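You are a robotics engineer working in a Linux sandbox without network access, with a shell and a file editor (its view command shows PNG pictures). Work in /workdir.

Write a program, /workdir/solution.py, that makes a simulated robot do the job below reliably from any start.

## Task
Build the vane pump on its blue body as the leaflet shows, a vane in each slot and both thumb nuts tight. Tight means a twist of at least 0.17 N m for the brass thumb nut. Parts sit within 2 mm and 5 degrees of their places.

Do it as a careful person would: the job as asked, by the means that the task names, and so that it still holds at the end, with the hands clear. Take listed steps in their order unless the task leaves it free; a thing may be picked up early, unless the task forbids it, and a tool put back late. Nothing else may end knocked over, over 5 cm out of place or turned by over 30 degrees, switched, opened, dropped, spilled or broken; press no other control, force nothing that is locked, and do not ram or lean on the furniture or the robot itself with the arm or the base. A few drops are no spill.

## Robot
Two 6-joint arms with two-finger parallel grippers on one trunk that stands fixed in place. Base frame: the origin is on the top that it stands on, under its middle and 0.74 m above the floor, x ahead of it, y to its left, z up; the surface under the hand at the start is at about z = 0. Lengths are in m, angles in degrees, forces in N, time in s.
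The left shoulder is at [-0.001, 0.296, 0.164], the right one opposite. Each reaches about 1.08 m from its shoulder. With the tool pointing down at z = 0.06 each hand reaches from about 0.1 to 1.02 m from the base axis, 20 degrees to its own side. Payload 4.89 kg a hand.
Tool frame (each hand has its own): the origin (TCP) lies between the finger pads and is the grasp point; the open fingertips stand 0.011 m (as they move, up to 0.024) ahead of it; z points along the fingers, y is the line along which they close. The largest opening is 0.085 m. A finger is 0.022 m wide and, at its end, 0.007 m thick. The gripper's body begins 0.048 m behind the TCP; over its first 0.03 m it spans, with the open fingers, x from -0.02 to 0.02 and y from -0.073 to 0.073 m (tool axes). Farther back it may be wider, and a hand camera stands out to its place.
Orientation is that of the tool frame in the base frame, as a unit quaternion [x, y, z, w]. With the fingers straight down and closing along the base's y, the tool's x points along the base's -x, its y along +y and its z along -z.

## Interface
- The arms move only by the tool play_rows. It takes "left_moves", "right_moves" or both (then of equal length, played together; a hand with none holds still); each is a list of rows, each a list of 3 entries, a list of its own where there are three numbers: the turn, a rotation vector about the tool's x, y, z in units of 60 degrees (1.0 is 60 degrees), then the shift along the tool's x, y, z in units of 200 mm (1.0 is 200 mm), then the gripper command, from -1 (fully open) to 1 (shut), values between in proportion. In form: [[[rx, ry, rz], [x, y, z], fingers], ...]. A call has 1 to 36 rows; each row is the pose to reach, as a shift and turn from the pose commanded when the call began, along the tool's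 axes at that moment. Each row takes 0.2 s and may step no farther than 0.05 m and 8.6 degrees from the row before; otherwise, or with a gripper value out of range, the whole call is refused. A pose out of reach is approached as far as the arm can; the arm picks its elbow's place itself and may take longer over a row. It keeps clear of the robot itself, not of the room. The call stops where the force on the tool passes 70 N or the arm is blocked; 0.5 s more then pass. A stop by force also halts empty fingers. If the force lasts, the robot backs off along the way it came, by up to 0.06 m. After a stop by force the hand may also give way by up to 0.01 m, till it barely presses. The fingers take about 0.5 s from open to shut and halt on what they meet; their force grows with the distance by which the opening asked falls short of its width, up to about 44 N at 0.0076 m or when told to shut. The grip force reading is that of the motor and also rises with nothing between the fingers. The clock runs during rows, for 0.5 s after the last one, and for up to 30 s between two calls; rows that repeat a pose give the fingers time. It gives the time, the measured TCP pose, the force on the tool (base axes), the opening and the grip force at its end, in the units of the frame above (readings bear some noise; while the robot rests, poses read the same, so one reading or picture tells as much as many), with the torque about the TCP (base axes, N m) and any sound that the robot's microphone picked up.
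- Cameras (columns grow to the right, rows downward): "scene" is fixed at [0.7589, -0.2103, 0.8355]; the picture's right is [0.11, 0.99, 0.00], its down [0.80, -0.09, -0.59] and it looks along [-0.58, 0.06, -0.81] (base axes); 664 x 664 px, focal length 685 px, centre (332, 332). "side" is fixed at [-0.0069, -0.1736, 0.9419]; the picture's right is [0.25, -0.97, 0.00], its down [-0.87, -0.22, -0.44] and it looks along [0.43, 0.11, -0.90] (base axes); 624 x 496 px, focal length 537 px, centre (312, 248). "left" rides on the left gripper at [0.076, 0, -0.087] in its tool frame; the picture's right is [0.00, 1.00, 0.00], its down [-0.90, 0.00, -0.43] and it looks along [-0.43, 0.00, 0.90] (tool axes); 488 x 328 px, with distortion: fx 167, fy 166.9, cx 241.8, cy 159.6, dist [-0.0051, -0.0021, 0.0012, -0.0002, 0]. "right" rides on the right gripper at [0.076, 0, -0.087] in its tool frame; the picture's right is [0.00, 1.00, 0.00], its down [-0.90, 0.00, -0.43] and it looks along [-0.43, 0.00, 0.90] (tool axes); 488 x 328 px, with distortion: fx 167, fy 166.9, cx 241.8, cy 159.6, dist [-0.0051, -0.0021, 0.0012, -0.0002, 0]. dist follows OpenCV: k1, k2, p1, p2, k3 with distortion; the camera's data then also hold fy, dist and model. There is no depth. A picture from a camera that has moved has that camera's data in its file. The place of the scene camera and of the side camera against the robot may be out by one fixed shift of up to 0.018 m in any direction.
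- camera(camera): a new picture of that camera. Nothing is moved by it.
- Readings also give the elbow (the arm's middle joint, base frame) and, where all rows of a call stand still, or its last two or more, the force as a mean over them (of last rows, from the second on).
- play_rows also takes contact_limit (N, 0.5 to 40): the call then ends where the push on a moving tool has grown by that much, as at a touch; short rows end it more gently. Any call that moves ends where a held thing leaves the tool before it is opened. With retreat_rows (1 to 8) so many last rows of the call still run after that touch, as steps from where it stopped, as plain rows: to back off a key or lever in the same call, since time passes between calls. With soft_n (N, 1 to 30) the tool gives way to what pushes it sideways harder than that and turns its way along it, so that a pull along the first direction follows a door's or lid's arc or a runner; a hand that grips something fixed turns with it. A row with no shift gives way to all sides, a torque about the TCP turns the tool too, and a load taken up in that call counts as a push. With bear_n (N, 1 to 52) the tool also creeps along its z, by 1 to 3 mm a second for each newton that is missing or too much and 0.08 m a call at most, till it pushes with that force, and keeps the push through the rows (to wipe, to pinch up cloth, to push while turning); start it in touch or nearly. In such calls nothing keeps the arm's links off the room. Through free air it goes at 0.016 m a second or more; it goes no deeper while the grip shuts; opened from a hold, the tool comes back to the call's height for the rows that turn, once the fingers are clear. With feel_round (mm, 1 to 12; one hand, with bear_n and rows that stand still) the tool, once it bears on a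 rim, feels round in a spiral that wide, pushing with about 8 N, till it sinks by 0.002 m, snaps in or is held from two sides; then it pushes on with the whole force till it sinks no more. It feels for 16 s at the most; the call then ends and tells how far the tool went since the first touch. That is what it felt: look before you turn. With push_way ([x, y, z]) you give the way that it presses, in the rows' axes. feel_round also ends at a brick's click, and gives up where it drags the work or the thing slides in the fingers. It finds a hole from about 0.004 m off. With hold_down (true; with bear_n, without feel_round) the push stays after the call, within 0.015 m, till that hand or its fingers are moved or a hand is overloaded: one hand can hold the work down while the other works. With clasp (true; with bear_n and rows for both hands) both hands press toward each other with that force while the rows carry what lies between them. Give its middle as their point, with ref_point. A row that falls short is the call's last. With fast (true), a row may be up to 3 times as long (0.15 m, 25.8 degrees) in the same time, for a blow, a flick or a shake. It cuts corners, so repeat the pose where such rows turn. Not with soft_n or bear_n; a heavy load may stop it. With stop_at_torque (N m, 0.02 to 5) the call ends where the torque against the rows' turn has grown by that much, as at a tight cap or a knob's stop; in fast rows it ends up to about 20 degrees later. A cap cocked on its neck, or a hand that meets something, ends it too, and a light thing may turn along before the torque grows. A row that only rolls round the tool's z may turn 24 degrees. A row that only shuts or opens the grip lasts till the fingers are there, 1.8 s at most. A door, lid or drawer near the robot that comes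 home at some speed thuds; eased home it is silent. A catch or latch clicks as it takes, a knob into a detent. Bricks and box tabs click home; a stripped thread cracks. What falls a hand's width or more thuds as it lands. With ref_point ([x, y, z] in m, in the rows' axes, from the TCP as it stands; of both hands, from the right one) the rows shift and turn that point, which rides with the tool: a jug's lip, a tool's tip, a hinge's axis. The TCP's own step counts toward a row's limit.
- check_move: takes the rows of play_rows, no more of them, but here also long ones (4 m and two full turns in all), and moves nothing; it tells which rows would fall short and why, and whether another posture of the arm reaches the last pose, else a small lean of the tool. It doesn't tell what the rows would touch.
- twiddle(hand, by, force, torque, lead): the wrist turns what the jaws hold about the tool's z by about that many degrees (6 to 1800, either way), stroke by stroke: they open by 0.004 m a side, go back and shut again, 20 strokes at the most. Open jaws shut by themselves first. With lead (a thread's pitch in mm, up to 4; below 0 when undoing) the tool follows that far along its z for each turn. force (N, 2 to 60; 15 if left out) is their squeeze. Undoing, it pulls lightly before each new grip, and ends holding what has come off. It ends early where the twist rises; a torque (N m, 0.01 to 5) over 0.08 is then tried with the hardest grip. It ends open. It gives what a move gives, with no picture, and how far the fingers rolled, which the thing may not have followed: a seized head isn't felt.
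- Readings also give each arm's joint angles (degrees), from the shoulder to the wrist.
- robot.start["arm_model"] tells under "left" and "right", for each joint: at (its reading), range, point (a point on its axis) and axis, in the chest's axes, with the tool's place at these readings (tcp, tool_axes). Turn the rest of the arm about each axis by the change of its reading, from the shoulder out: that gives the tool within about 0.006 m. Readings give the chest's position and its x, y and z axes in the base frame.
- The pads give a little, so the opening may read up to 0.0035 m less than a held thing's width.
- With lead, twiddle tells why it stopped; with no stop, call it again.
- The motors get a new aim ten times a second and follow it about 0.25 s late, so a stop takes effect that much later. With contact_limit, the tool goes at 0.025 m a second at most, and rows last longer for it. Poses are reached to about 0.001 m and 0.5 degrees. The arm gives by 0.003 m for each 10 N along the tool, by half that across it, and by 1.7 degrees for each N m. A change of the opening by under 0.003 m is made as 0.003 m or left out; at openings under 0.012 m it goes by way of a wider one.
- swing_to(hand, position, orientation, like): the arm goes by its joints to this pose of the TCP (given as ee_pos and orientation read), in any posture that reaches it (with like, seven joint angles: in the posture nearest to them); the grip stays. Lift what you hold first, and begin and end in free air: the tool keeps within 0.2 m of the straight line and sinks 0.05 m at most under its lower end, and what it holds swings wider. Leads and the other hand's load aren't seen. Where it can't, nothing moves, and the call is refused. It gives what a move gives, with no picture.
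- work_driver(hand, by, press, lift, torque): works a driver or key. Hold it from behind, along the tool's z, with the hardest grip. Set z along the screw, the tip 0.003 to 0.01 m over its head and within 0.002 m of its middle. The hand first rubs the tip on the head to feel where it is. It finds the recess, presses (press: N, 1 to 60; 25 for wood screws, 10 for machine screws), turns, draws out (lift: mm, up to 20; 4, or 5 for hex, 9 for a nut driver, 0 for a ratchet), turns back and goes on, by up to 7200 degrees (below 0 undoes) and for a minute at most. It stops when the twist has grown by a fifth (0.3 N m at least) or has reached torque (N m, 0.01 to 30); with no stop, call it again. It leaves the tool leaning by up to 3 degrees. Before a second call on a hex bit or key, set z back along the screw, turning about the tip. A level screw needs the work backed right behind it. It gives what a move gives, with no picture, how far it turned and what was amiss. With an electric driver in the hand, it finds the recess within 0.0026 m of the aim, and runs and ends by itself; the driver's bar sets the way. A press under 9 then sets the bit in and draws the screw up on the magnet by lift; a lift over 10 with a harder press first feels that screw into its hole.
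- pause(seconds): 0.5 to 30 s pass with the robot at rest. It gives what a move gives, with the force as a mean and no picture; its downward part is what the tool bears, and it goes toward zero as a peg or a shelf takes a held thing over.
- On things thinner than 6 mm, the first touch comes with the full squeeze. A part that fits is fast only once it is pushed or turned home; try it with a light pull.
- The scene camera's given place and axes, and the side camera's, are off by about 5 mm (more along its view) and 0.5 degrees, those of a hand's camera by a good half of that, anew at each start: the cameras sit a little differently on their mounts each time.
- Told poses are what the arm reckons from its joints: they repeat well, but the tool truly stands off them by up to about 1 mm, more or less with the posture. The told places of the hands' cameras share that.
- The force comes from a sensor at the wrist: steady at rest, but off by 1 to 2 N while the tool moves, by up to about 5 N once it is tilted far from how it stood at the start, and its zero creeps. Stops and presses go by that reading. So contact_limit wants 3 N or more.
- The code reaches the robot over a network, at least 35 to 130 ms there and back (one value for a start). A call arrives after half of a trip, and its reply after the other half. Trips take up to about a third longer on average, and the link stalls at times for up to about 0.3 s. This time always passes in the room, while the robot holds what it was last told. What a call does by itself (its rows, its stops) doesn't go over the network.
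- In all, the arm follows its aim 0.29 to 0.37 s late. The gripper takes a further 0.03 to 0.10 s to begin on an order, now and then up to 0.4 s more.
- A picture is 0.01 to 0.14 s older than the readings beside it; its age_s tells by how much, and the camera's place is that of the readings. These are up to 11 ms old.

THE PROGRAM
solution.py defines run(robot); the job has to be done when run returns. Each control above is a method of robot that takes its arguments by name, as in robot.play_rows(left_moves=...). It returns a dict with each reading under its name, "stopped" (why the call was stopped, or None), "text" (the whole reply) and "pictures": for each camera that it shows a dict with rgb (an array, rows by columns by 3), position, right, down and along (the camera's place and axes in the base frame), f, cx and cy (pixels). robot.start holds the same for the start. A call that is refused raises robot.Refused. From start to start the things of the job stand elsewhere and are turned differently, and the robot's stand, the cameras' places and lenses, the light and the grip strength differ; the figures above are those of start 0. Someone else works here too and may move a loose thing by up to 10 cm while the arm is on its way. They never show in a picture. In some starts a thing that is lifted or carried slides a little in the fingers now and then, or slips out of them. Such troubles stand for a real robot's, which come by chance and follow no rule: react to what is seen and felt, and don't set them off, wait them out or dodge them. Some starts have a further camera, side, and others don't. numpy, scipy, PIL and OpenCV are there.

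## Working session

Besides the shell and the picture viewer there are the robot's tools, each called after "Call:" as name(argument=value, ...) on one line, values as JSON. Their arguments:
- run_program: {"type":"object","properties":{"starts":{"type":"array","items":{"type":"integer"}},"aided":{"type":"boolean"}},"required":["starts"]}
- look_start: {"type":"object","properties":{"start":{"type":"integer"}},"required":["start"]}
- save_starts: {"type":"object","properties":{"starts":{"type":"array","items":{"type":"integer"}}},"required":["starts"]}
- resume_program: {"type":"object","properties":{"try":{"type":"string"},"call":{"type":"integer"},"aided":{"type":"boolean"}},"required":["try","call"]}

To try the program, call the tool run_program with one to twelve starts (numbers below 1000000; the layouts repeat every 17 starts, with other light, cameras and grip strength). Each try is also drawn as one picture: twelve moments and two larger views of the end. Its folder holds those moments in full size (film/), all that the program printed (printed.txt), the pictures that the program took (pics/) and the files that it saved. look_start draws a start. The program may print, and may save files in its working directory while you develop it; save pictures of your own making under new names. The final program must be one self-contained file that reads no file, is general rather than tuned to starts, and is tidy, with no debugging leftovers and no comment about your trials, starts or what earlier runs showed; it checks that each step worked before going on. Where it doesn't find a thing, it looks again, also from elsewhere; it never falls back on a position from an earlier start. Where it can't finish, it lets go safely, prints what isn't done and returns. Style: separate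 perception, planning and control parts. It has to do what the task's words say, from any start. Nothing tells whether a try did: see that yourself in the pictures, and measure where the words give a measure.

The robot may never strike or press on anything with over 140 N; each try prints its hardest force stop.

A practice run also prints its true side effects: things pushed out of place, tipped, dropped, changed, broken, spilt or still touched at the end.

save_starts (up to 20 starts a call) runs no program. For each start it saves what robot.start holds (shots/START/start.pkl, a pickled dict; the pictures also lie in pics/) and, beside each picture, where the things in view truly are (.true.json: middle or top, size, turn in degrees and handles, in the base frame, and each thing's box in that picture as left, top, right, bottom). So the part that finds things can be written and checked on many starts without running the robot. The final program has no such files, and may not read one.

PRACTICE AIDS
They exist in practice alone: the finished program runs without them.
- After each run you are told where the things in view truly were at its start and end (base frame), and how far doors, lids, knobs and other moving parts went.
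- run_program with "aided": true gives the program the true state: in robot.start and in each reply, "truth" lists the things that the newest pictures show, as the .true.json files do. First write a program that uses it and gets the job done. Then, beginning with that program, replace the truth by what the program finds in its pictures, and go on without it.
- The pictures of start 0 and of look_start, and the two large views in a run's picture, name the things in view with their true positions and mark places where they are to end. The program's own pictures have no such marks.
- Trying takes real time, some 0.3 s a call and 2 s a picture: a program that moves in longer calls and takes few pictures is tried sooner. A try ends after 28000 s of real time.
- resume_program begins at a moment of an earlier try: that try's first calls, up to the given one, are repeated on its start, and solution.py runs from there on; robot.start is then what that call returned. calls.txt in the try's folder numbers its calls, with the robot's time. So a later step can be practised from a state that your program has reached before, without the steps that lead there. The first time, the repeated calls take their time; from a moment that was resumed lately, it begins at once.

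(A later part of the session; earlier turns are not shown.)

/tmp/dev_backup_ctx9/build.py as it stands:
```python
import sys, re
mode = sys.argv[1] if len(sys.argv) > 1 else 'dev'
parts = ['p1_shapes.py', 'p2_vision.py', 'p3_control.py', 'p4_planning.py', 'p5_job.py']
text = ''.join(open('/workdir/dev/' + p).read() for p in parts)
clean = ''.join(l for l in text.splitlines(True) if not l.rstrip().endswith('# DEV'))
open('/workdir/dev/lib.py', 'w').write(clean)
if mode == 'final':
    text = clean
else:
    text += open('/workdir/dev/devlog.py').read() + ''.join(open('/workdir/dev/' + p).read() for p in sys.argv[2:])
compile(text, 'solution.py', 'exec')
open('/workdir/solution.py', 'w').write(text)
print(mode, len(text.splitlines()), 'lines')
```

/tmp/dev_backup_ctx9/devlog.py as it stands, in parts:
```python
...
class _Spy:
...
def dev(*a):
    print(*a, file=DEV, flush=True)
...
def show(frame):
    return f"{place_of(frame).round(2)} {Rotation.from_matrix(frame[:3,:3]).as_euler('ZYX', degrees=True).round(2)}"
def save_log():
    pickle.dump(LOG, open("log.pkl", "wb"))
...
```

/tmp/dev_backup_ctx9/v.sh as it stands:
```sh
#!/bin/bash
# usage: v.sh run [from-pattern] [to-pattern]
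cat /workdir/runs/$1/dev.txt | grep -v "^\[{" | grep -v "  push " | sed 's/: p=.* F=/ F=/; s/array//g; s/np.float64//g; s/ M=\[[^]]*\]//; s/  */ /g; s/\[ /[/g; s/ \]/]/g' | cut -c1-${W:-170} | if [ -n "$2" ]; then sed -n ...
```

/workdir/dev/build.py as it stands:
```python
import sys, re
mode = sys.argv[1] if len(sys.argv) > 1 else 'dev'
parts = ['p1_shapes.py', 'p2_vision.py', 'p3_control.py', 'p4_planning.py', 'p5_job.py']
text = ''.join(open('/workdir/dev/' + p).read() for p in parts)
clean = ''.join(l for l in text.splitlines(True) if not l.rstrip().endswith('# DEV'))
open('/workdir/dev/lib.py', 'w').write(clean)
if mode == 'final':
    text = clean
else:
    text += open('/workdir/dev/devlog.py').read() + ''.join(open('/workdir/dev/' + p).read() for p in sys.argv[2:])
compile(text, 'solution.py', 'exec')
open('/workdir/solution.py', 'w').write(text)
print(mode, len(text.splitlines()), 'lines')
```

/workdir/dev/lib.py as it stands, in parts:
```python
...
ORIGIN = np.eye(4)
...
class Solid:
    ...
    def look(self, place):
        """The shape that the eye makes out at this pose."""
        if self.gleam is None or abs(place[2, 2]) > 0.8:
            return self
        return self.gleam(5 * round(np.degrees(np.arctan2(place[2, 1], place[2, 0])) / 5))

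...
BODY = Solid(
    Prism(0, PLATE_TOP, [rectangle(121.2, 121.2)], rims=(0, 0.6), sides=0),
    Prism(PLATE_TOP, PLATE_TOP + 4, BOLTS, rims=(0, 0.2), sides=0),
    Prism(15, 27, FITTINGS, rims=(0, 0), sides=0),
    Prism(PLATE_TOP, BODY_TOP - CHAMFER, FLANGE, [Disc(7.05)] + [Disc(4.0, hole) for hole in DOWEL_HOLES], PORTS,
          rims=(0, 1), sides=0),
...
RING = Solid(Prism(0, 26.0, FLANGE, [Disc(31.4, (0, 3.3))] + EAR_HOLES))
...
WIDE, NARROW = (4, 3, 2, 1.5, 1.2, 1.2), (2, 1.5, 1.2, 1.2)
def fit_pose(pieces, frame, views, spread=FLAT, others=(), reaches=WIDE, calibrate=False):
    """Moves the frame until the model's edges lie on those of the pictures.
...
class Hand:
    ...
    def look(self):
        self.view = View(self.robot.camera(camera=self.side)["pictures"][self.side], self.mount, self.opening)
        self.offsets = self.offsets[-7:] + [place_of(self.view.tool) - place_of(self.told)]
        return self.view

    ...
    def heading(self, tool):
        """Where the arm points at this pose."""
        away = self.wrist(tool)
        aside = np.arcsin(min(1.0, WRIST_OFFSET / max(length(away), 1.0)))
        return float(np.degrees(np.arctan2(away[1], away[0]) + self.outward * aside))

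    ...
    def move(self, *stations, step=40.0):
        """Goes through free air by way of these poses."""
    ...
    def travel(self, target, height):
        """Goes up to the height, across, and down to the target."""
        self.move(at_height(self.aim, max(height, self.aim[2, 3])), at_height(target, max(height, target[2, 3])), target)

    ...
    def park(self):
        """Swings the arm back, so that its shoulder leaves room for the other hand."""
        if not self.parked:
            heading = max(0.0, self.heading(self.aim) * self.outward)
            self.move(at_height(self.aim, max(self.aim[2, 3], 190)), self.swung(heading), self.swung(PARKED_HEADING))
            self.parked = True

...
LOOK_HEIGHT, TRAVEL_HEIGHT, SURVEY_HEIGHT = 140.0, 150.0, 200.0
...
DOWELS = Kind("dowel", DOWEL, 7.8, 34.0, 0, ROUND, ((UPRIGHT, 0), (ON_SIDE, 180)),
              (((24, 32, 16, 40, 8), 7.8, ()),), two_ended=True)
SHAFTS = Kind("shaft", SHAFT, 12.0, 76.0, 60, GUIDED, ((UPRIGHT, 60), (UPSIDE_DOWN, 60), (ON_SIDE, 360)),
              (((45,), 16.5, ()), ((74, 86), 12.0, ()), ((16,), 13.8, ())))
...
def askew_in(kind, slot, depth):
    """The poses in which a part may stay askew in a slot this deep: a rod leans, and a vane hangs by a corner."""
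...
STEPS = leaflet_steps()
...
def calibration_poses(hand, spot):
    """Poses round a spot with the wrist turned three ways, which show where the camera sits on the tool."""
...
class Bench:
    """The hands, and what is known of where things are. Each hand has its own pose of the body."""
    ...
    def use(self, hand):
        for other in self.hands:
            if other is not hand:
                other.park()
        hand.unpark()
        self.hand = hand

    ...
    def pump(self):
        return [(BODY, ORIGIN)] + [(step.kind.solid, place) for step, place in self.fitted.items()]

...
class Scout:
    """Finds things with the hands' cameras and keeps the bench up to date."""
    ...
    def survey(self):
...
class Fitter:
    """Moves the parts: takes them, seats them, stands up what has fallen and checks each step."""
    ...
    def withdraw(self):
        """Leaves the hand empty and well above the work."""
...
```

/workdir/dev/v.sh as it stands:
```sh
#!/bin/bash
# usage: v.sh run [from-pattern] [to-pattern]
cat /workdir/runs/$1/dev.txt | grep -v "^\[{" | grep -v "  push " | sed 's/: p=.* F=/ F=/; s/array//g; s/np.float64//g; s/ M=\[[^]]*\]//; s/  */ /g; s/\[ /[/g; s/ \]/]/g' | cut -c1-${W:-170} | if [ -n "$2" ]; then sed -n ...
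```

```bash
cd /workdir/dev && grep -m3 "fits shaft" /workdir/runs/033_start36/dev.txt | cut -c1-60; python - <<'EOF'
import re
s=open('t24.py').read()
s=s.replace("CASES=[","CASES=[('033_start35',67,SHAFTS,0),('033_start35',70,SHAFTS,0),('033_start35',76,SHAFTS,0),('033_start35',73,SHAFTS,0),")
open('t24.py','w').write(s)
EOF
python -c "
from lib import *
print(len(askew_in(SHAFTS,ORIGIN,9)),len(askew_in(DOWELS,ORIGIN,9)))"; (python t24.py 0 > /tmp/o0 2>&1 & python t24.py 1 > /tmp/o1 2>&1; wait); cat /tmp/o0 /tmp/o1 | cut -c1-220
```

```text
   fits shaft [55, 56, 57] [([233, -2, 62], 0, 0.24, 144), (
   fits shaft [58, 59, 60] [([233, -2, 62], 0, 0.28, 148), (
   fits shaft [61, 62, 63] [([226, -2, 62], 180, 0.28, 209),
388 92
start35 67 shaft 221 T 23 [([-1.1, -0.9, 0.5], 23, 0.61), ([0.2, -0.8, 0.7], 22, 0.58), ([2.4, -0.4, 0.8], 19, 0.33), ([-6.6, -1.8, 8.0], 180, 0.3)] 27s
start35 76 shaft 221 T 23 [([-1.3, 0.5, 0.4], 23, 0.6), ([-1.2, -1.0, 0.5], 24, 0.6), ([-1.6, 2.9, 0.5], 23, 0.46), ([-22.6, -19.4, 6.4], 175, 0.24)] 25s
start23 96 vane 225 T 67 [([1.5, -0.0, 0.0], 68, 0.47), ([1.6, -0.1, 0.4], 74, 0.44), ([1.6, -0.1, -0.2], 62, 0.39), ([1.5, 0.9, 6.5], 75, 0.33)] 8s
start23 106 vane 130 T 67 [([-0.8, 4.3, 8.0], 0, 0.3), ([-0.3, 2.7, 8.9], 4, 0.22), ([0.8, -0.6, 1.0], 68, 0.21), ([1.0, -0.4, -1.8], 81, 0.2)] 11s
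start10 31 dowel 131 T 11 [([0.5, -0.1, 0.9], 12, 0.43), ([0.4, -0.2, 0.9], 12, 0.42), ([0.9, 0.7, 0.4], 11, 0.4), ([0.7, -0.5, 0.4], 11, 0.22)] 8s
start5 46 shaft 134 T 12 [([-0.6, -0.9, -0.4], 12, 0.52), ([-0.6, -0.9, -0.4], 12, 0.52), ([-0.5, -0.9, 0.3], 12, 0.48), ([-0.0, -0.9, 2.3], 12, 0.47)] 29s
start29 46 shaft 158 T 12 [([-0.8, -0.2, 1.0], 12, 0.39), ([-0.8, -0.1, 0.9], 12, 0.38), ([-1.0, -0.5, 0.4], 12, 0.37), ([-0.2, 0.2, 2.7], 12, 0.31)] 28s
start23 31 dowel 130 T 0 [([-0.0, 0.8, 0.0], 0, 0.51), ([2.2, -2.8, -0.2], 12, 0.36), ([3.4, -2.3, -8.7], 11, 0.31), ([-30.9, 34.3, -14.0], 0, 0.18)] 7s
start7 90 vane 229 T 90 [([0.8, -0.5, -0.6], 90, 0.85), ([-0.8, 1.1, -0.6], 90, 0.66), ([6.4, -6.4, -0.6], 90, 0.4), ([8.3, -0.4, -0.6], 90, 0.39)] 8s
start35 70 shaft 151 T 23 [([-0.4, -0.6, -1.7], 24, 0.65), ([-0.5, -0.6, -1.7], 23, 0.64), ([-1.1, -1.0, 0.5], 24, 0.54), ([-1.1, -0.7, 0.8], 24, 0.47)] 27s
start35 73 shaft 221 T 23 [([-1.3, -1.0, 0.4], 24, 0.61), ([0.1, -0.9, 0.7], 22, 0.57), ([2.3, -0.5, 0.8], 19, 0.29), ([-6.9, -1.2, 8.0], 180, 0.26)] 27s
start23 103 vane 225 T 67 [([1.1, -1.8, -3.9], 27, 0.2), ([-0.5, -25.2, -16.6], 8, 0.18), ([0.9, 0.0, 3.5], 26, 0.17), ([-0.2, -23.3, 8.0], 0, 0.17)] 11s
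start10 28 dowel 227 T 11 [([1.0, 0.9, 0.3], 11, 0.59), ([5.8, 1.5, 9.0], 0, 0.54), ([3.0, 0.9, 2.5], 16, 0.16), ([1.1, -0.6, 0.3], 11, 0.13)] 7s
start5 43 shaft 230 T 12 [([-0.9, -0.6, 0.4], 11, 0.54), ([1.0, -2.2, -6.2], 12, 0.48), ([0.7, -1.4, 1.0], 12, 0.47), ([-0.2, -1.5, 0.4], 12, 0.44)] 28s
start29 43 shaft 229 T 12 [([-1.2, -0.6, 0.4], 12, 0.54), ([-1.3, -0.7, -1.7], 13, 0.52), ([-1.3, -0.7, -1.7], 13, 0.52), ([-1.3, -0.7, -1.7], 13, 0.51)] 28s
start23 28 dowel 226 T 0 [([0.6, 0.5, 0.0], 0, 0.69), ([0.5, 0.5, 0.5], 0, 0.63), ([3.5, -2.7, -0.6], 10, 0.32), ([3.2, -2.9, -0.2], 10, 0.31)] 7s
start5 28 dowel 229 T 0 [([-0.7, -0.9, 0.0], 0, 0.7), ([-0.4, -1.3, -0.7], 2, 0.67), ([-0.3, -1.1, -1.2], 1, 0.67), ([-0.4, -1.1, 0.8], 1, 0.66)] 7s
start17 129 vane 224 T 90 [([-0.5, -0.2, -0.6], 90, 0.87), ([-0.4, -0.3, -0.6], 90, 0.85), ([-5.0, 4.3, -0.6], 90, 0.56), ([-0.8, -7.8, -0.6], 90, 0.35)] 10s
```

```bash
cd /workdir/dev && head -20 e5.py e6.py e7.py | cut -c1-160; W=200 ./v.sh 033_start32 "== shaft" | grep -v "check \|slot \|last " | sed -n 1,44p
```

```text
==> e5.py <==


def run(robot):
    robot = _Spy(robot)
    R = Hand(robot, "right")
    R.mount.error = np.array([3.2972, -1.5251, 2.4618, -0.0038, 0.0045, 0.0019]); R.mount.calibrated = True
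    body = pose(289.2, -46.13, 0, -90.07)
    for x, y, yaw in [(331, -30, 30), (331, -30, 120), (331, -30, 200), (331, -30, 30), (331, -30, -60), (250, -60, -60), (250, -60, 30), (250, -60, 120), (400,
        R.move(tool_pose(x, y, 140, yaw))
        told = R.told.copy()
        v = R.look()
        f = fit_pose([(BODY, ORIGIN)], body, [v], (3, 3, 0, 0, 0, 1), (), NARROW)
        seen = body @ inverse(f.pose) @ v.tool
        dev(x, y, yaw, "cam-told world", (place_of(v.tool) - place_of(told)).round(2), "tool", place_of(inverse(told) @ v.tool).round(2), turn_of(inverse(told) 
    save_log()

==> e6.py <==


def dowel_truth(hand):
    hand.look()
    ts = [t for t in TRUTH[0] or [] if t["name"] == "pump dowel"]
    t = min(ts, key=lambda t: length(np.array(t["centre"][:2]) * 1000 - place_of(hand.tool)[:2]))
    return (np.array(t["centre"]) * 1000).round(1), t["tilt"]

def run(robot):
    robot = _Spy(robot)
    R = Hand(robot, "right")
    R.asked_opening = 0
    R.play([R.aim] * 8, bear_n=1)
    R.look(); R.aim = R.tool.copy()
    R.set_opening(24)
    R.rise_to(125)
    dev("free", dowel_truth(R))
    R.set_opening(0)
    R.move(shifted(R.aim, 332.3 - R.tool[0, 3], -30.7 - R.tool[1, 3], 110 - R.tool[2, 3]))
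    R.look()

==> e7.py <==


def run(robot):
    robot = _Spy(robot)
    job = Job(robot)
    try:
        job.survey()
        rng = np.random.default_rng(int(abs(job.body[0, 3] * 1000 + job.bench.holder[1, 3] * 77)))
        by = {s.kind: s for s in job.steps}
        kinds = [NUTS, NUTS, [COVERS, RINGS, ROTORS][rng.integers(3)], VANES, VANES, DOWELS, VANES, SHAFTS, DOWELS]
        for kind in kinds:
            try:
                parts = [p for p in job.bench.parts if p.kind is kind]
                part = parts[rng.integers(len(parts))]
                plan = job.plan(by[kind], part, LEANS[0])
                if not plan: continue
                origin = part.place.copy()
                job.take(part, plan)
                hand = job.hand
                share = rng.choice([0, 0, 0.3, 0.5, 0.95])
== shaft 
 plan left grasp [0. 0. 100.5] [30. -0. 0.] w 12.0 goal [289.85 55.29 8.] [-89.94 0. 0.] drop 0 leans 0 0
 located 65 [208.48 -149.53 0.] [-102.38 0. 0.] 0.67 437 T d=[0.4 -0.9 0.] yaw=0 tilt=0
 666.4 l shut F=[-1. -0.7 0.2] w=12.2 g=38.7 
 in hand 66 T d=[0.4 0.2 -0.] yaw=0 tilt=0
DROPPED shaft 68
 674.2 l TROUBLE injected drop F=[-1.2 -0.9 -0.7] w=0.0 g=30.9 
== shaft recover
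 677.1 l opened F=[-1.4 -0.2 -0.6] w=28.1 g=0.0 
 stock [249. -162.] [67, 68, 69]
 holder [209.82 -148.98 0.] [-102.26 0. 0.] 0.64
 fits shaft [67, 68, 69] [([171, -172, 22], 90, 0.59, 292), ([177, -172, 22], 90, 0.57, 294), ([171, -172, 22], 90, 0.57, 292), ([178, -172, 22], 90, 0.55, 294)] T [([170, -173, 21], 90)]
 fits shaft [70, 71, 72] [([172, -172, 22], 90, 0.5, 293), ([171, -172, 22], 90, 0.47, 293), ([178, -172, 22], 90, 0.46, 290), ([178, -172, 22], 90, 0.44, 294)] T [([170, -173, 21], 90)]
 => [219.71 -168.63 21.5] [-175.42 90. 0.] 0.59 T d=[-1.9 -0.5 -0.5] yaw=-29 tilt=90
 pinches {'left': 15, 'right': 15} spots 8
 plan left grasp [-18.06 0. 99.76] [-0. -35. 0.] w 12.0 goal [360. -184.56 0.] [-60. 0. 0.] drop 0.0 leans 55 35
 806.3 l shut F=[0.2 4.1 0.5] w=12.2 g=38.7 
 828.0 l set down [0.2 -0.07 -1.68] [0.02 0.12 0.11] F=[1.1 1.8 0.5] w=12.2 g=38.5 
 829.1 l opened F=[1.6 1.7 0.1] w=27.7 g=0.0 
 stock [360. -185.] [73, 74, 75]
 holder [208.51 -149.03 0.] [-101.68 0. 0.] 0.64
 fits shaft [73, 74, 75] [([286, -148, 8], 90, 0.53, 301), ([286, -148, 8], 90, 0.51, 301), ([286, -148, 9], 89, 0.45, 300), ([286, -148, 9], 92, 0.44, 301)] T [([286, -148, 7], 90)]
 fits shaft [76, 77, 78] [([286, -148, 8], 90, 0.51, 295), ([286, -148, 8], 90, 0.5, 295), ([285, -154, 9], 88, 0.48, 295), ([285, -154, 8], 90, 0.46, 295)] T [([286, -148, 7], 90)]
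== shaft 
 stock [360. -185.] [79, 80, 81]
 holder [208.36 -149.21 0.] [-101.62 0. 0.] 0.59
 fits shaft [79, 80, 81] [([286, -148, 8], 90, 0.5, 301), ([285, -154, 8], 90, 0.49, 301), ([285, -148, 7], 90, 0.43, 300), ([501, -66, 8], 90, (0.1), 186)] T [([286, -148, 7], 90)]
 fits shaft [82, 83, 84] [([286, -148, 8], 90, 0.49, 295), ([286, -148, 8], 90, 0.48, 295), ([285, -154, 10], 89, 0.47, 295), ([285, -154, 8], 90, 0.42, 295)] T [([286, -148, 7], 90)]
 => [277.88 -195.47 7.26] [114.4 89.54 34.12] 0.53 T d=[0. 0.2 -0.6] yaw=27 tilt=90
 pinches {'left': 0, 'right': 0} spots 8
 pinches {'left': 0, 'right': 0} spots 8
 944.3 l TROUBLE the shaft is out of reach F=[-0.6 -1.4 -0.7] w=85.1 g=0.0 
== shaft recover
 stock [286. -148.] [85, 86, 87]
 holder [208.47 -148.98 0.] [-101.78 0. 0.] 0.69
 fits shaft [85, 86, 87] [([286, -148, 8], 90, 0.47, 295), ([286, -148, 8], 90, 0.45, 295), ([286, -148, 7], 88, 0.39, 295), ([283, -167, 8], 90, 0.44, 296)] T [([286, -148, 7], 90)]
 fits shaft [88, 89, 90] [([286, -148, 8], 90, 0.43, 295), ([286, -148, 8], 90, 0.43, 295), ([285, -154, 8], 90, 0.34, 295), ([286, -148, 9], 89, 0.33, 297)] T [([286, -148, 7], 90)]
 stock [286. -148.] [91, 92, 93]
 holder [208.5 -149.02 0.] [-101.84 0. 0.] 0.7
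 fits shaft [91, 92, 93] [([286, -148, 8], 90, 0.46, 295), ([286, -148, 8], 90, 0.44, 295), ([286, -148, 7], 88, 0.41, 295), ([282, -170, 8], 90, 0.44, 300)] T [([286, -148, 7], 90)]
 fits shaft [94, 95, 96] [([286, -148, 8], 90, 0.47, 295), ([286, -148, 8], 90, 0.46, 295), ([285, -154, 8], 90, 0.38, 295), ([287, -139, 8], 90, 0.26, 295)] T [([286, -148, 7], 90)]
 stock [172. -172.] [97, 98, 99]
 holder [209.5 -149.06 0.] [-102.14 0. 0.] 0.64
 fits shaft [97, 98, 99] [([287, -149, 8], 90, 0.54, 275), ([287, -149, 8], 90, 0.53, 305), ([286, -155, 8], 90, 0.49, 296), ([278, -150, 22], 90, 0.35, 306)] T [([286, -148, 7], 90)]
```

```bash
cd /workdir/dev && cat > e10.py <<'EOF'


def run(robot):
    if "arm_model" not in robot.start:
        robot.start["arm_model"] = {"left": {"point": [[0.06, 0.42, 0]]}, "right": {"point": [[0.06, -0.42, 0]]}}
    robot = _Spy(robot)
    bench = Bench(robot)
    scout = Scout(bench)
    fitter = Fitter(bench, scout)
    try:
        for hand in bench.hands:
            if abs(hand.heading(hand.aim)) > 120 or hand.aim[0, 3] < -100: hand.parked = True
        gone = STEPS[:DONE + 1]
        lost = None
        for step in gone:
            lost = next(p for p in bench.parts if p.kind is step.kind)
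            bench.parts.remove(lost)
        _pump = Bench.pump
        views = scout.survey() if DONE < 3 else None
        if DONE >= 3:
            for hand in bench.hands: hand.park()
            for hand in bench.hands:
                bench.use(hand)
                for step in STEPS[:DONE]: bench.fitted[step] = step.seat
                views = []
                for tool in calibration_poses(hand, BODY_AT[:2, 3]):
                    hand.move(tool) if views else hand.travel(tool, TRAVEL_HEIGHT)
                    views.append(hand.look())
                if len(views) < 4: continue
                pieces = [p for p in bench.pump() if p[0] in (BODY, RING)]
                fit = fit_pose(pieces, BODY_AT, views, reaches=(5, 4, 3) + WIDE, calibrate=True)
                hand.mount.calibrated = True
                fit = fit_pose(pieces, fit.pose, views, reaches=NARROW, calibrate=True)
                dev("cal", show(fit.pose), fit.score)
                bench.bodies[hand] = fit.pose
        for step in STEPS[:DONE]: bench.fitted[step] = step.seat
        lost.slot = None
        lost.trail = [np.array(TRAIL)]
        bench.parts.append(lost)
        fitter.fit(STEPS[DONE])
        print("fitted")
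    except (Hopeless, Trouble) as reason:
        print("Stopped", reason)
    except Exception:
        print(traceback.format_exc())
    finally:
        save_log()
        fitter.withdraw()
EOF
cp e10.py e10a.py; echo 'DONE, TRAIL = 2, (286., -148.)' >> e10a.py; python build.py dev e10a.py; awk '$2>940 && $2<950' /workdir/runs/033_start32/calls.txt | head -4;  awk '$2>735 && $2<760' /workdir/runs/033_start35/calls.txt | head -12; awk '$2>1965 && $2<1987' /workdir/runs/033_start33/calls.txt | head -20; grep -m2 "calibrated" /workdir/runs/033_start33/dev.txt
```

```text
dev 2248 lines
494 942.4 s play_rows
495 942.5 s camera
496 944.3 s play_rows
428 737.3 s play_rows
429 737.3 s camera
430 737.4 s check_move
431 742.2 s play_rows
432 742.3 s camera
433 757.4 s check_move
434 759.4 s play_rows
1141 1966.6 s play_rows
1142 1972.3 s check_move
1143 1973.4 s play_rows
1144 1977.7 s play_rows
1145 1985.0 s play_rows
1146 1986.1 s play_rows
calibrated left 6 [289.94  55.09   0.  ] [-90.07   0.     0.  ] 0.76 [ 0.2607  2.6684 -3.6324  0.0066  0.0041 -0.0061]
calibrated right 6 [289.72  54.58   0.  ] [-89.84   0.     0.  ] 0.79 [-0.46   -1.665   1.3875 -0.0002  0.0032  0.0024]
```

Call:
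resume_program(try="033_start32", call=496, aided=true)

```text
start 32: the program ran to its end; ended at 1388 s after 210 calls; force stops 0; side effects: none; picture: runs/034_start32/film.png
truly, at the start (base frame, m): pump dowel middle [0.258, -0.112, 0.029], turned 168.0 degrees; pump dowel middle [0.237, -0.205, 0.029], turned 168.0 degrees; hex drive shaft middle [0.248, -0.159, 0.053], turned -102.0 degrees; slotted rotor middle [0.105, 0.121, 0.013], turned 10.0 degrees; carbon vane middle [0.174, -0.093, 0.018], turned -102.0 degrees; carbon vane middle [0.164, -0.14, 0.018], turned -102.0 degrees; carbon vane middle [0.153, -0.187, 0.018], turned -102.0 degrees; carbon vane middle [0.211, -0.101, 0.018], turned -102.0 degrees; carbon vane middle [0.201, -0.148, 0.018], turned -102.0 degrees; carbon vane middle [0.19, -0.195, 0.018], turned -102.0 degrees; black cam ring middle [0.146, 0.273, 0.013], turned 56.0 degrees; pump cover middle [0.365, 0.167, 0.013], turned -131.0 degrees; brass thumb nut middle [0.45, -0.063, 0.011], turned -67.0 degrees; brass thumb nut middle [0.377, 0.057, 0.011], turned -78.0 degrees; change gear leaflet middle [0.589, -0.585, 0.133], turned -90.0 degrees; vane pump leaflet middle [0.61, 0.088, 0.133], turned -94.0 degrees
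truly, at the end (base frame, m): pump dowel middle [0.253, 0.029, 0.05], turned -5.0 degrees; pump dowel middle [0.333, 0.07, 0.05], turned -180.0 degrees; hex drive shaft middle [0.29, 0.055, 0.056], turned 30.0 degrees; slotted rotor middle [0.105, 0.121, 0.013], turned 10.0 degrees; carbon vane middle [0.174, -0.093, 0.018], turned -102.0 degrees; carbon vane middle [0.164, -0.14, 0.018], turned -102.0 degrees; carbon vane middle [0.154, -0.188, 0.018], turned -102.0 degrees; carbon vane middle [0.211, -0.101, 0.018], turned -102.0 degrees; carbon vane middle [0.201, -0.148, 0.018], turned -102.0 degrees; carbon vane middle [0.19, -0.198, 0.02], turned -102.0 degrees; black cam ring middle [0.146, 0.273, 0.013], turned 56.0 degrees; pump cover middle [0.365, 0.167, 0.013], turned -131.0 degrees; brass thumb nut middle [0.45, -0.063, 0.011], turned -67.0 degrees; brass thumb nut middle [0.377, 0.057, 0.011], turned -78.0 degrees; vane holder middle [0.209, -0.149, 0.007], turned -102.0 degrees; vane pump leaflet middle [0.61, 0.088, 0.133], turned -94.0 degrees
solution.py:1729: UserWarning: Gimbal lock detected. Setting third angle to zero since it is not possible to uniquely determine all angles.
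  part.trust_hunch(SURE)
fitted
```

```bash
cd /workdir/dev && W=220 ./v.sh 034_start32 "== shaft" | grep -v "check \|slot \|last " | sed -n 1,60p
```

```text
== shaft 
 stock [286. -148.] [25, 26, 27]
 holder [209.69 -149.05 0.] [-101.81 0. 0.] 0.69
 fits shaft [25, 26, 27] [([287, -148, 8], 90, 0.58, 295), ([286, -154, 8], 90, 0.56, 295), ([288, -148, 7], 88, 0.45, 294), ([288, -148, 7], 88, 0.45, 294)] T [([286, -148, 7], 90)]
 fits shaft [28, 29, 30] [([287, -148, 8], 89, 0.56, 295), ([287, -148, 8], 90, 0.54, 295), ([286, -155, 8], 90, 0.48, 295), ([286, -154, 9], 90, 0.45, 295)] T [([286, -148, 7], 90)]
 => [278.27 -195.37 7.] [92.53 89.37 12.9] 0.58 T d=[-0.9 0.2 -0.5] yaw=-12 tilt=90
 pinches {'left': 0, 'right': 0} spots 8
 pinches {'left': 0, 'right': 0} spots 8
 plan right grasp [-31.82 0.08 48.34] [-90.19 4.63 89.38] w 0.0 goal [301.45 -201.58 7.] [92.53 89.37 12.9] drop 0.0 leans 0 0
 1195.0 r on top [-0.09668421 -0.15321173 -0.61474593] F=[0.2 0.6 -0.2] w=0.0 g=31.5 
 1199.9 r dragged F=[-3.3 0.6 8.8] w=0.0 g=28.8 
 stock [310. -154.] [31, 32, 33]
 holder [209.62 -149.04 0.] [-101.88 0. 0.] 0.67
 fits shaft [31, 32, 33] [([310, -154, 8], 90, 0.58, 295), ([310, -154, 8], 90, 0.55, 295), ([309, -160, 8], 90, 0.52, 295), ([310, -154, 7], 90, 0.5, 293)] T [([309, -154, 7], 90)]
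 fits shaft [34, 35, 36] [([310, -154, 8], 90, 0.53, 294), ([310, -154, 8], 90, 0.53, 294), ([309, -160, 8], 90, 0.48, 295), ([310, -154, 7], 89, 0.47, 295)] T [([309, -154, 7], 90)]
 => [301.3 -200.89 7.5] [79.15 90. 0.] 0.58 T d=[-1.3 -0.2 -0.5] yaw=3 tilt=90
== shaft 
 pinches {'left': 60, 'right': 61} spots 8
 plan right grasp [-18.03 0. 58.71] [-0. -35. 0.] w 16.5 goal [360. -184.41 0.] [0. 0. 0.] drop 0.0 leans 55 35
 1300.2 r shut F=[-0.6 0.5 -0.3] w=17.1 g=25.0 
 1319.5 r set down [0.29 0.24 0.12] [0.03 -0.17 0.11] F=[1. -0.2 2.] w=17.1 g=25.4 
 1320.7 r opened F=[0.8 -0.4 1.4] w=32.3 g=0.0 
 stock [360. -184.] [37, 38, 39]
 holder [209.46 -148.94 0.] [-101.81 0. 0.] 0.7
== shaft 
 plan right grasp [0. 0. 100.5] [0. -0. 0.] w 12.0 goal [290.92 55.59 8.] [29.97 0. 0.] drop 0 leans 0 0
 located 40 [359.26 -184.85 0.] [-0.06 0. 0.] 0.61 71 T d=[0.7 -0.2 0.] yaw=0 tilt=0
 1352.0 r shut F=[0.5 0. 0.4] w=12.2 g=38.9 
 in hand 41 T d=[0.7 -0.1 -0.3] yaw=0 tilt=0
 in hand 42 T d=[0.3 0.4 -0.3] yaw=0 tilt=0
 before entry False [-0.36 0.25 33.73] [-0.13 -0.14 0.11]
 1367.4 r inserted foot [-0.19 0.04 0.33] [-0.13 -0.11 0.] F=[0.1 0.1 0.5] w=12.2 g=39.8 ["stopped in row 14 (right hand): the force on the tool changed by as much as was asked; the commanded pose now lies on the row's l
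 1368.5 r opened F=[0.2 0.5 0.2] w=27.7 g=0.1 
 1383.2 r pressed, proud -0.17 F=[0.6 0.6 0.] w=0.0 g=30.8 
 inspected 43 [0.16 -0.06 0.] [0.32 0. 0.] 0.63 60 T d=[-0.9 -0.6 0.] yaw=0 tilt=0
```

```bash
cd /workdir/dev && cp e10.py e10a.py; echo 'DONE, TRAIL = 2, (354., -209.)' >> e10a.py; python build.py dev e10a.py
```

```text
dev 2248 lines
```

Call:
resume_program(try="033_start35", call=432, aided=true)

```text
start 35: the program ran to its end; ended at 1063 s after 160 calls; force stops 0; side effects: none; picture: runs/035_start35/film.png
truly, at the start (base frame, m): pump dowel middle [0.357, -0.162, 0.029], turned 174.0 degrees; pump dowel middle [0.348, -0.257, 0.029], turned 174.0 degrees; hex drive shaft middle [0.353, -0.209, 0.053], turned -96.0 degrees; slotted rotor middle [0.181, 0.24, 0.013], turned 112.0 degrees; carbon vane middle [0.272, -0.153, 0.018], turned -96.0 degrees; carbon vane middle [0.267, -0.2, 0.018], turned -96.0 degrees; carbon vane middle [0.262, -0.248, 0.018], turned -96.0 degrees; carbon vane middle [0.31, -0.157, 0.018], turned -96.0 degrees; carbon vane middle [0.305, -0.204, 0.018], turned -96.0 degrees; carbon vane middle [0.3, -0.252, 0.018], turned -96.0 degrees; black cam ring middle [0.28, 0.082, 0.013], turned -87.0 degrees; pump cover middle [0.413, 0.153, 0.013], turned -105.0 degrees; brass thumb nut middle [0.243, -0.322, 0.011], turned -144.0 degrees; brass thumb nut middle [0.464, -0.133, 0.011], turned 158.0 degrees; vane pump leaflet middle [0.607, -0.061, 0.133], turned -88.0 degrees; bright steel gear middle [0.35, -0.44, 0.006], turned -91.0 degrees
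truly, at the end (base frame, m): pump dowel middle [0.333, -0.029, 0.05], turned 149.0 degrees; pump dowel middle [0.252, -0.071, 0.05], turned 150.0 degrees; hex drive shaft middle [0.29, -0.045, 0.056], turned -96.0 degrees; slotted rotor middle [0.181, 0.24, 0.013], turned 112.0 degrees; carbon vane middle [0.272, -0.153, 0.018], turned -96.0 degrees; carbon vane middle [0.267, -0.2, 0.018], turned -96.0 degrees; carbon vane middle [0.262, -0.248, 0.018], turned -96.0 degrees; carbon vane middle [0.31, -0.157, 0.018], turned -96.0 degrees; carbon vane middle [0.305, -0.204, 0.018], turned -96.0 degrees; carbon vane middle [0.3, -0.252, 0.018], turned -96.0 degrees; black cam ring middle [0.28, 0.082, 0.013], turned -87.0 degrees; pump cover middle [0.413, 0.153, 0.013], turned -105.0 degrees; brass thumb nut middle [0.243, -0.322, 0.011], turned -144.0 degrees; brass thumb nut middle [0.464, -0.133, 0.011], turned 158.0 degrees; vane holder middle [0.312, -0.205, 0.007], turned -96.0 degrees; vane pump leaflet middle [0.607, -0.061, 0.133], turned -88.0 degrees
fitted
```

```bash
cd /workdir/dev && W=200 ./v.sh 035_start35 "== shaft" | grep -v "check \|slot \|last " | sed -n 1,60p; cp e10.py e10a.py; echo 'DONE, TRAIL, BODY_AT = 10, (420., 5.), pose(289.9, 55, 0, -90)' >> e10a.py; python build.py dev e10a.py
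```

```text
== shaft 
 stock [354. -209.] [25, 26, 27]
 holder [311.41 -205.93 0.] [-95.93 0. 0.] 0.73
 fits shaft [25, 26, 27] [([334, -214, 54], 24, 0.64, 236), ([335, -214, 55], 22, 0.53, 221), ([337, -213, 55], 19, 0.32, 203), ([507, -111, 8], 90, (-0.02), 196)] T [([335, -213, 54], 23)]
 fits shaft [28, 29, 30] [([334, -213, 54], 25, 0.44, 186), ([334, -214, 54], 24, 0.43, 184), ([334, -213, 54], 25, 0.43, 185), ([334, -214, 54], 24, 0.36, 185)] T [([335, -213, 54], 23)]
 => [353.72 -209.05 10.38] [-98.45 9.3 23.01] 0.64 T d=[0.9 0.4 0.] yaw=0 tilt=23
 plan right grasp [0. 0. 100.5] [17.59 0. 0.] w 20.0 goal [351.2 -210.06 5.] [-95.93 0. 0.] drop 0.0 leans 0 0
 stock [351. -210.] [31, 32, 33]
 holder [311.36 -206. 0.] [-95.93 0. 0.] 0.72
== shaft 
 plan right grasp [0. 0. 100.5] [120. -0. 0.] w 12.0 goal [289.13 -45.78 8.] [-89.9 0. 0.] drop 0 leans 0 0
 located 34 [311.07 -205.73 0.] [-95.9 0. 0.] 0.72 422 T d=[1.1 0.8 0.] yaw=-6 tilt=0
 1031.0 r shut F=[-1.3 -1.1 0.3] w=12.0 g=40.2 
 in hand 35 T d=[1. 1. 0.1] yaw=-6 tilt=0
 in hand 36 T d=[0.5 0.4 -0.] yaw=-6 tilt=0
 before entry False [-0.05 0.45 34.11] [-0.11 -0.01 0.1]
 1045.2 r inserted foot [-0.15 0.25 -0.29] [-0.11 -0.01 0.1] F=[-0.9 -0.7 2.9] w=12.0 g=39.7 
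 1046.7 r opened F=[-0.5 -0.4 -0.4] w=28.0 g=0.0 
 1059.1 r pressed, proud -0.69 F=[-0.8 -0.2 3.2] w=0.0 g=30.0 
 inspected 37 [-0.3 -0.18 0.] [-0.25 0. 0.] 0.58 60 T d=[0.9 0.8 0.] yaw=-6 tilt=0
dev 2248 lines
```

Call:
resume_program(try="033_start33", call=1143, aided=true)

```text
start 33: the program ran to its end; ended at 2436 s after 208 calls; force stops 0; side effects: none; picture: runs/036_start33/film.png
truly, at the start (base frame, m): pump dowel middle [0.265, -0.096, 0.029], turned 158.0 degrees; pump dowel middle [0.229, -0.185, 0.029], turned 158.0 degrees; hex drive shaft middle [0.247, -0.141, 0.053], turned -112.0 degrees; slotted rotor middle [0.211, 0.142, 0.013], turned -134.0 degrees; carbon vane middle [0.185, -0.064, 0.018], turned -112.0 degrees; carbon vane middle [0.167, -0.108, 0.018], turned -112.0 degrees; carbon vane middle [0.149, -0.153, 0.018], turned -112.0 degrees; carbon vane middle [0.22, -0.078, 0.018], turned -112.0 degrees; carbon vane middle [0.202, -0.123, 0.018], turned -112.0 degrees; carbon vane middle [0.184, -0.167, 0.018], turned -112.0 degrees; black cam ring middle [0.266, 0.352, 0.013], turned 103.0 degrees; pump cover middle [0.4, 0.155, 0.013], turned -101.0 degrees; brass thumb nut middle [0.375, 0.012, 0.011], turned -134.0 degrees; brass thumb nut middle [0.401, -0.199, 0.011], turned 21.0 degrees; vane pump leaflet middle [0.597, 0.052, 0.133], turned -91.0 degrees; change gear leaflet middle [0.588, -0.585, 0.133], turned -90.0 degrees
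truly, at the end (base frame, m): pump dowel middle [0.333, 0.071, 0.05], turned 169.0 degrees; pump dowel middle [0.253, 0.029, 0.05], turned -108.0 degrees; hex drive shaft middle [0.29, 0.055, 0.056], turned -86.0 degrees; slotted rotor middle [0.29, 0.055, 0.053], turned -150.0 degrees; carbon vane middle [0.29, 0.075, 0.053], turned -90.0 degrees; carbon vane middle [0.272, 0.045, 0.053], turned -151.0 degrees; carbon vane middle [0.272, 0.065, 0.053], turned 153.0 degrees; carbon vane middle [0.29, 0.032, 0.053], turned -86.0 degrees; carbon vane middle [0.308, 0.045, 0.053], turned 153.0 degrees; carbon vane middle [0.307, 0.065, 0.053], turned -149.0 degrees; black cam ring middle [0.293, 0.055, 0.053], turned -90.0 degrees; pump cover middle [0.4, 0.155, 0.013], turned -101.0 degrees; brass thumb nut middle [0.375, 0.012, 0.011], turned -134.0 degrees; brass thumb nut middle [0.401, -0.199, 0.011], turned 21.0 degrees; vane holder middle [0.21, -0.126, 0.007], turned -112.0 degrees; vane pump leaflet middle [0.597, 0.052, 0.133], turned -91.0 degrees
fitted
```

```bash
cd /workdir/dev && W=200 ./v.sh 036_start33 | grep -v "check \|slot \|last " | sed -n 1,60p
```

```text
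cal [289.77 55.19 0.] [-90.14 0. 0.] 0.5570812314220493
cal [289.66 54.5 0.] [-89.96 0. 0.] 0.5836001578721752
== vane 6 
 stock [420. 5.] [14, 15, 16]
kit [('[228.5 -81.64 0.] [-112.06 0. 0.]', 0.43), ('[555.97 -82.98 0.] [-90.66 0. 0.]', (0.39))]
 fits cover [14, 15, 16] [([398, 154, 12], 0, 0.77, 678), ([398, 155, 11], 0, 0.73, 677), ([397, 154, 12], 0, 0.62, 662), ([397, 154, 12], 0, 0.59, 680)] T [([400, 155, 13], 0)]
 fits cover [17, 18, 19] [([397, 155, 12], 0, 0.78, 1044), ([397, 155, 12], 0, 0.77, 1043), ([397, 155, 12], 0, 0.74, 1044), ([397, 155, 12], 0, 0.73, 1044)] T [([400, 155, 13], 0)]
 => [397.07 154.93 -0.19] [-101.31 0.27 0.11] 0.78 T d=[0.3 0.7 0.8] yaw=0 tilt=0
 fits thumb nut [14, 15, 16] [([375, 11, 10], 0, 0.8, 200), ([375, 11, 10], 1, 0.76, 200), ([372, 12, 11], 90, 0.44, 155), ([374, 12, 11], 90, 0.44, 158)] T [([375, 12, 11], 0), ([401, -199, 11], 0)]
 fits thumb nut [20, 21, 22] [([375, 11, 10], 0, 0.78, 196), ([375, 11, 10], 0, 0.78, 196), ([375, 11, 10], 0, 0.77, 195), ([375, 11, 10], 0, 0.76, 195)] T [([375, 12, 11], 0), ([401, -199, 11], 0)]
 => [374.61 11.38 -0.82] [0.06 0.27 0.32] 0.8 T d=[0.3 0.7 1.4] yaw=-0 tilt=0
 fits thumb nut [14, 15, 16] [([257, -134, 25], 90, 0.11, 76), ([256, -133, 24], 0, 0.1, 72), ([255, -136, 24], 180, 0.09, 64), ([258, -135, 25], 90, 0.08, 72)] T [([375, 12, 11], 0), ([401, -199, 11]
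 fits vane [14, 15, 16] [([420, 4, 2], 90, 0.85, 175), ([420, 4, 2], 90, 0.83, 175), ([420, 4, 2], 90, 0.83, 175), ([420, 4, 1], 90, 0.82, 175)] T [([420, 5, 3], 90)]
 fits vane [23, 24, 25] [([420, 5, 2], 90, 0.9, 166), ([420, 5, 2], 90, 0.89, 166), ([420, 5, 2], 89, 0.89, 166), ([420, 5, 2], 90, 0.89, 166)] T [([420, 5, 3], 90)]
 => [417.72 -8.18 1.52] [170.15 -5.04 89.56] 0.9 T d=[0. 0.4 1.4] yaw=-0 tilt=90
 pinches {'left': 9, 'right': 9} spots 8
 plan right grasp [1.96 22.25 13.] [174.96 0. 90.] w 26 goal [400. -118.5 2.45] [-180. 0. 90.] drop 0.0 leans 0 5
 2235.3 r down [-0.14048964 0.23574311 -0.37456755] F=[-0.3 -0.2 2.3] w=30.0 g=0.2 
 2236.4 r shut F=[0.7 0.1 1.9] w=25.5 g=31.0 
 2251.0 r set down [-0.74 0.73 0.07] [-0.15 -0.01 -0.21] F=[-0.1 -0.1 1.2] w=25.5 g=31.2 
 2252.1 r opened F=[0. -0.1 0.8] w=37.5 g=0.0 
 stock [400. -106.] [26, 27, 28]
 fits thumb nut [26, 27, 28] [([402, -200, 10], 0, 0.83, 188), ([402, -200, 11], 0, 0.79, 188), ([401, -204, 11], 90, 0.44, 141), ([401, -204, 11], 90, 0.43, 140)] T [([375, 12, 11], 0), ([401, -199, 
 fits thumb nut [29, 30, 31] [([401, -200, 10], 0, 0.78, 197), ([401, -200, 10], 0, 0.77, 197), ([401, -200, 10], 0, 0.74, 198), ([401, -200, 10], 0, 0.74, 198)] T [([375, 12, 11], 0), ([401, -199, 11
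 => [401.52 -199.82 -0.06] [0.15 -0.14 -0.07] 0.83 T d=[-0.5 0.8 0.6] yaw=-0 tilt=0
== vane 6 
 pinches {'left': 86, 'right': 91} spots 8
 plan right grasp [0. 21.35 32.74] [-90. -35. 0.] w 14.8 goal [360. -145.5 0.] [90. 0. 0.] drop 0.0 leans 55 35
 2348.6 r down [-0.04656116 -0.21637588 -1.17574821] F=[1.7 0.4 1.4] w=18.7 g=0.1 
 2349.7 r shut F=[1.8 0.5 0.8] w=14.5 g=32.2 
 2368.9 r set down [-0.11 -0.12 -0.12] [0.26 0.14 -0.07] F=[-1.4 -1.4 2.9] w=14.5 g=32.3 
 2370.0 r opened F=[-1.4 -1.4 2.5] w=26.5 g=0.0 
 stock [360. -146.] [32, 33, 34]
 holder [228.19 -82.29 0.] [-112.04 0. 0.] 0.4
== vane 6 
 plan right grasp [0. 0. 40.41] [0. -0. 0.] w 4.9 goal [272.17 44.39 40.] [30.04 0. 0.] drop 12 leans 0 0
 located 35 [361.12 -146.11 0.] [90.06 0. 0.] 0.83 41 T d=[-0.1 1.1 0.] yaw=-0 tilt=0
 located 36 [360.89 -146.13 0.] [90.13 0. 0.] 0.84 83 T d=[0.1 1.1 0.] yaw=-0 tilt=0
 2401.5 r shut F=[0.5 0.1 1.2] w=4.7 g=37.3 
 in hand 37 T d=[-0.3 1.3 -0.2] yaw=0 tilt=1
 in hand 38 T d=[1.2 0.6 0.3] yaw=-0 tilt=1
 before entry False [-0.13 0.2 28.47] [0.34 0.05 0.11]
 2414.5 r inserted foot [-0.09 0.06 12.27] [0.34 0.05 0.11] F=[0.1 -0.3 1.] w=4.7 g=37.1 
 2415.6 r opened F=[0.2 -0.2 0.9] w=16.8 g=0.0 
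 2431.0 r pressed, proud -0.10 F=[1. 0.5 1.1] w=0.0 g=31.9 
 inspected 39 [0.21 -0.07 0.] [0.01 0. 0.] 0.64 20 T d=[-0.2 0.6 0.] yaw=-1 tilt=0
```

```bash
cd /workdir/dev && python build.py dev e9.py
```

```text
dev 2227 lines
```

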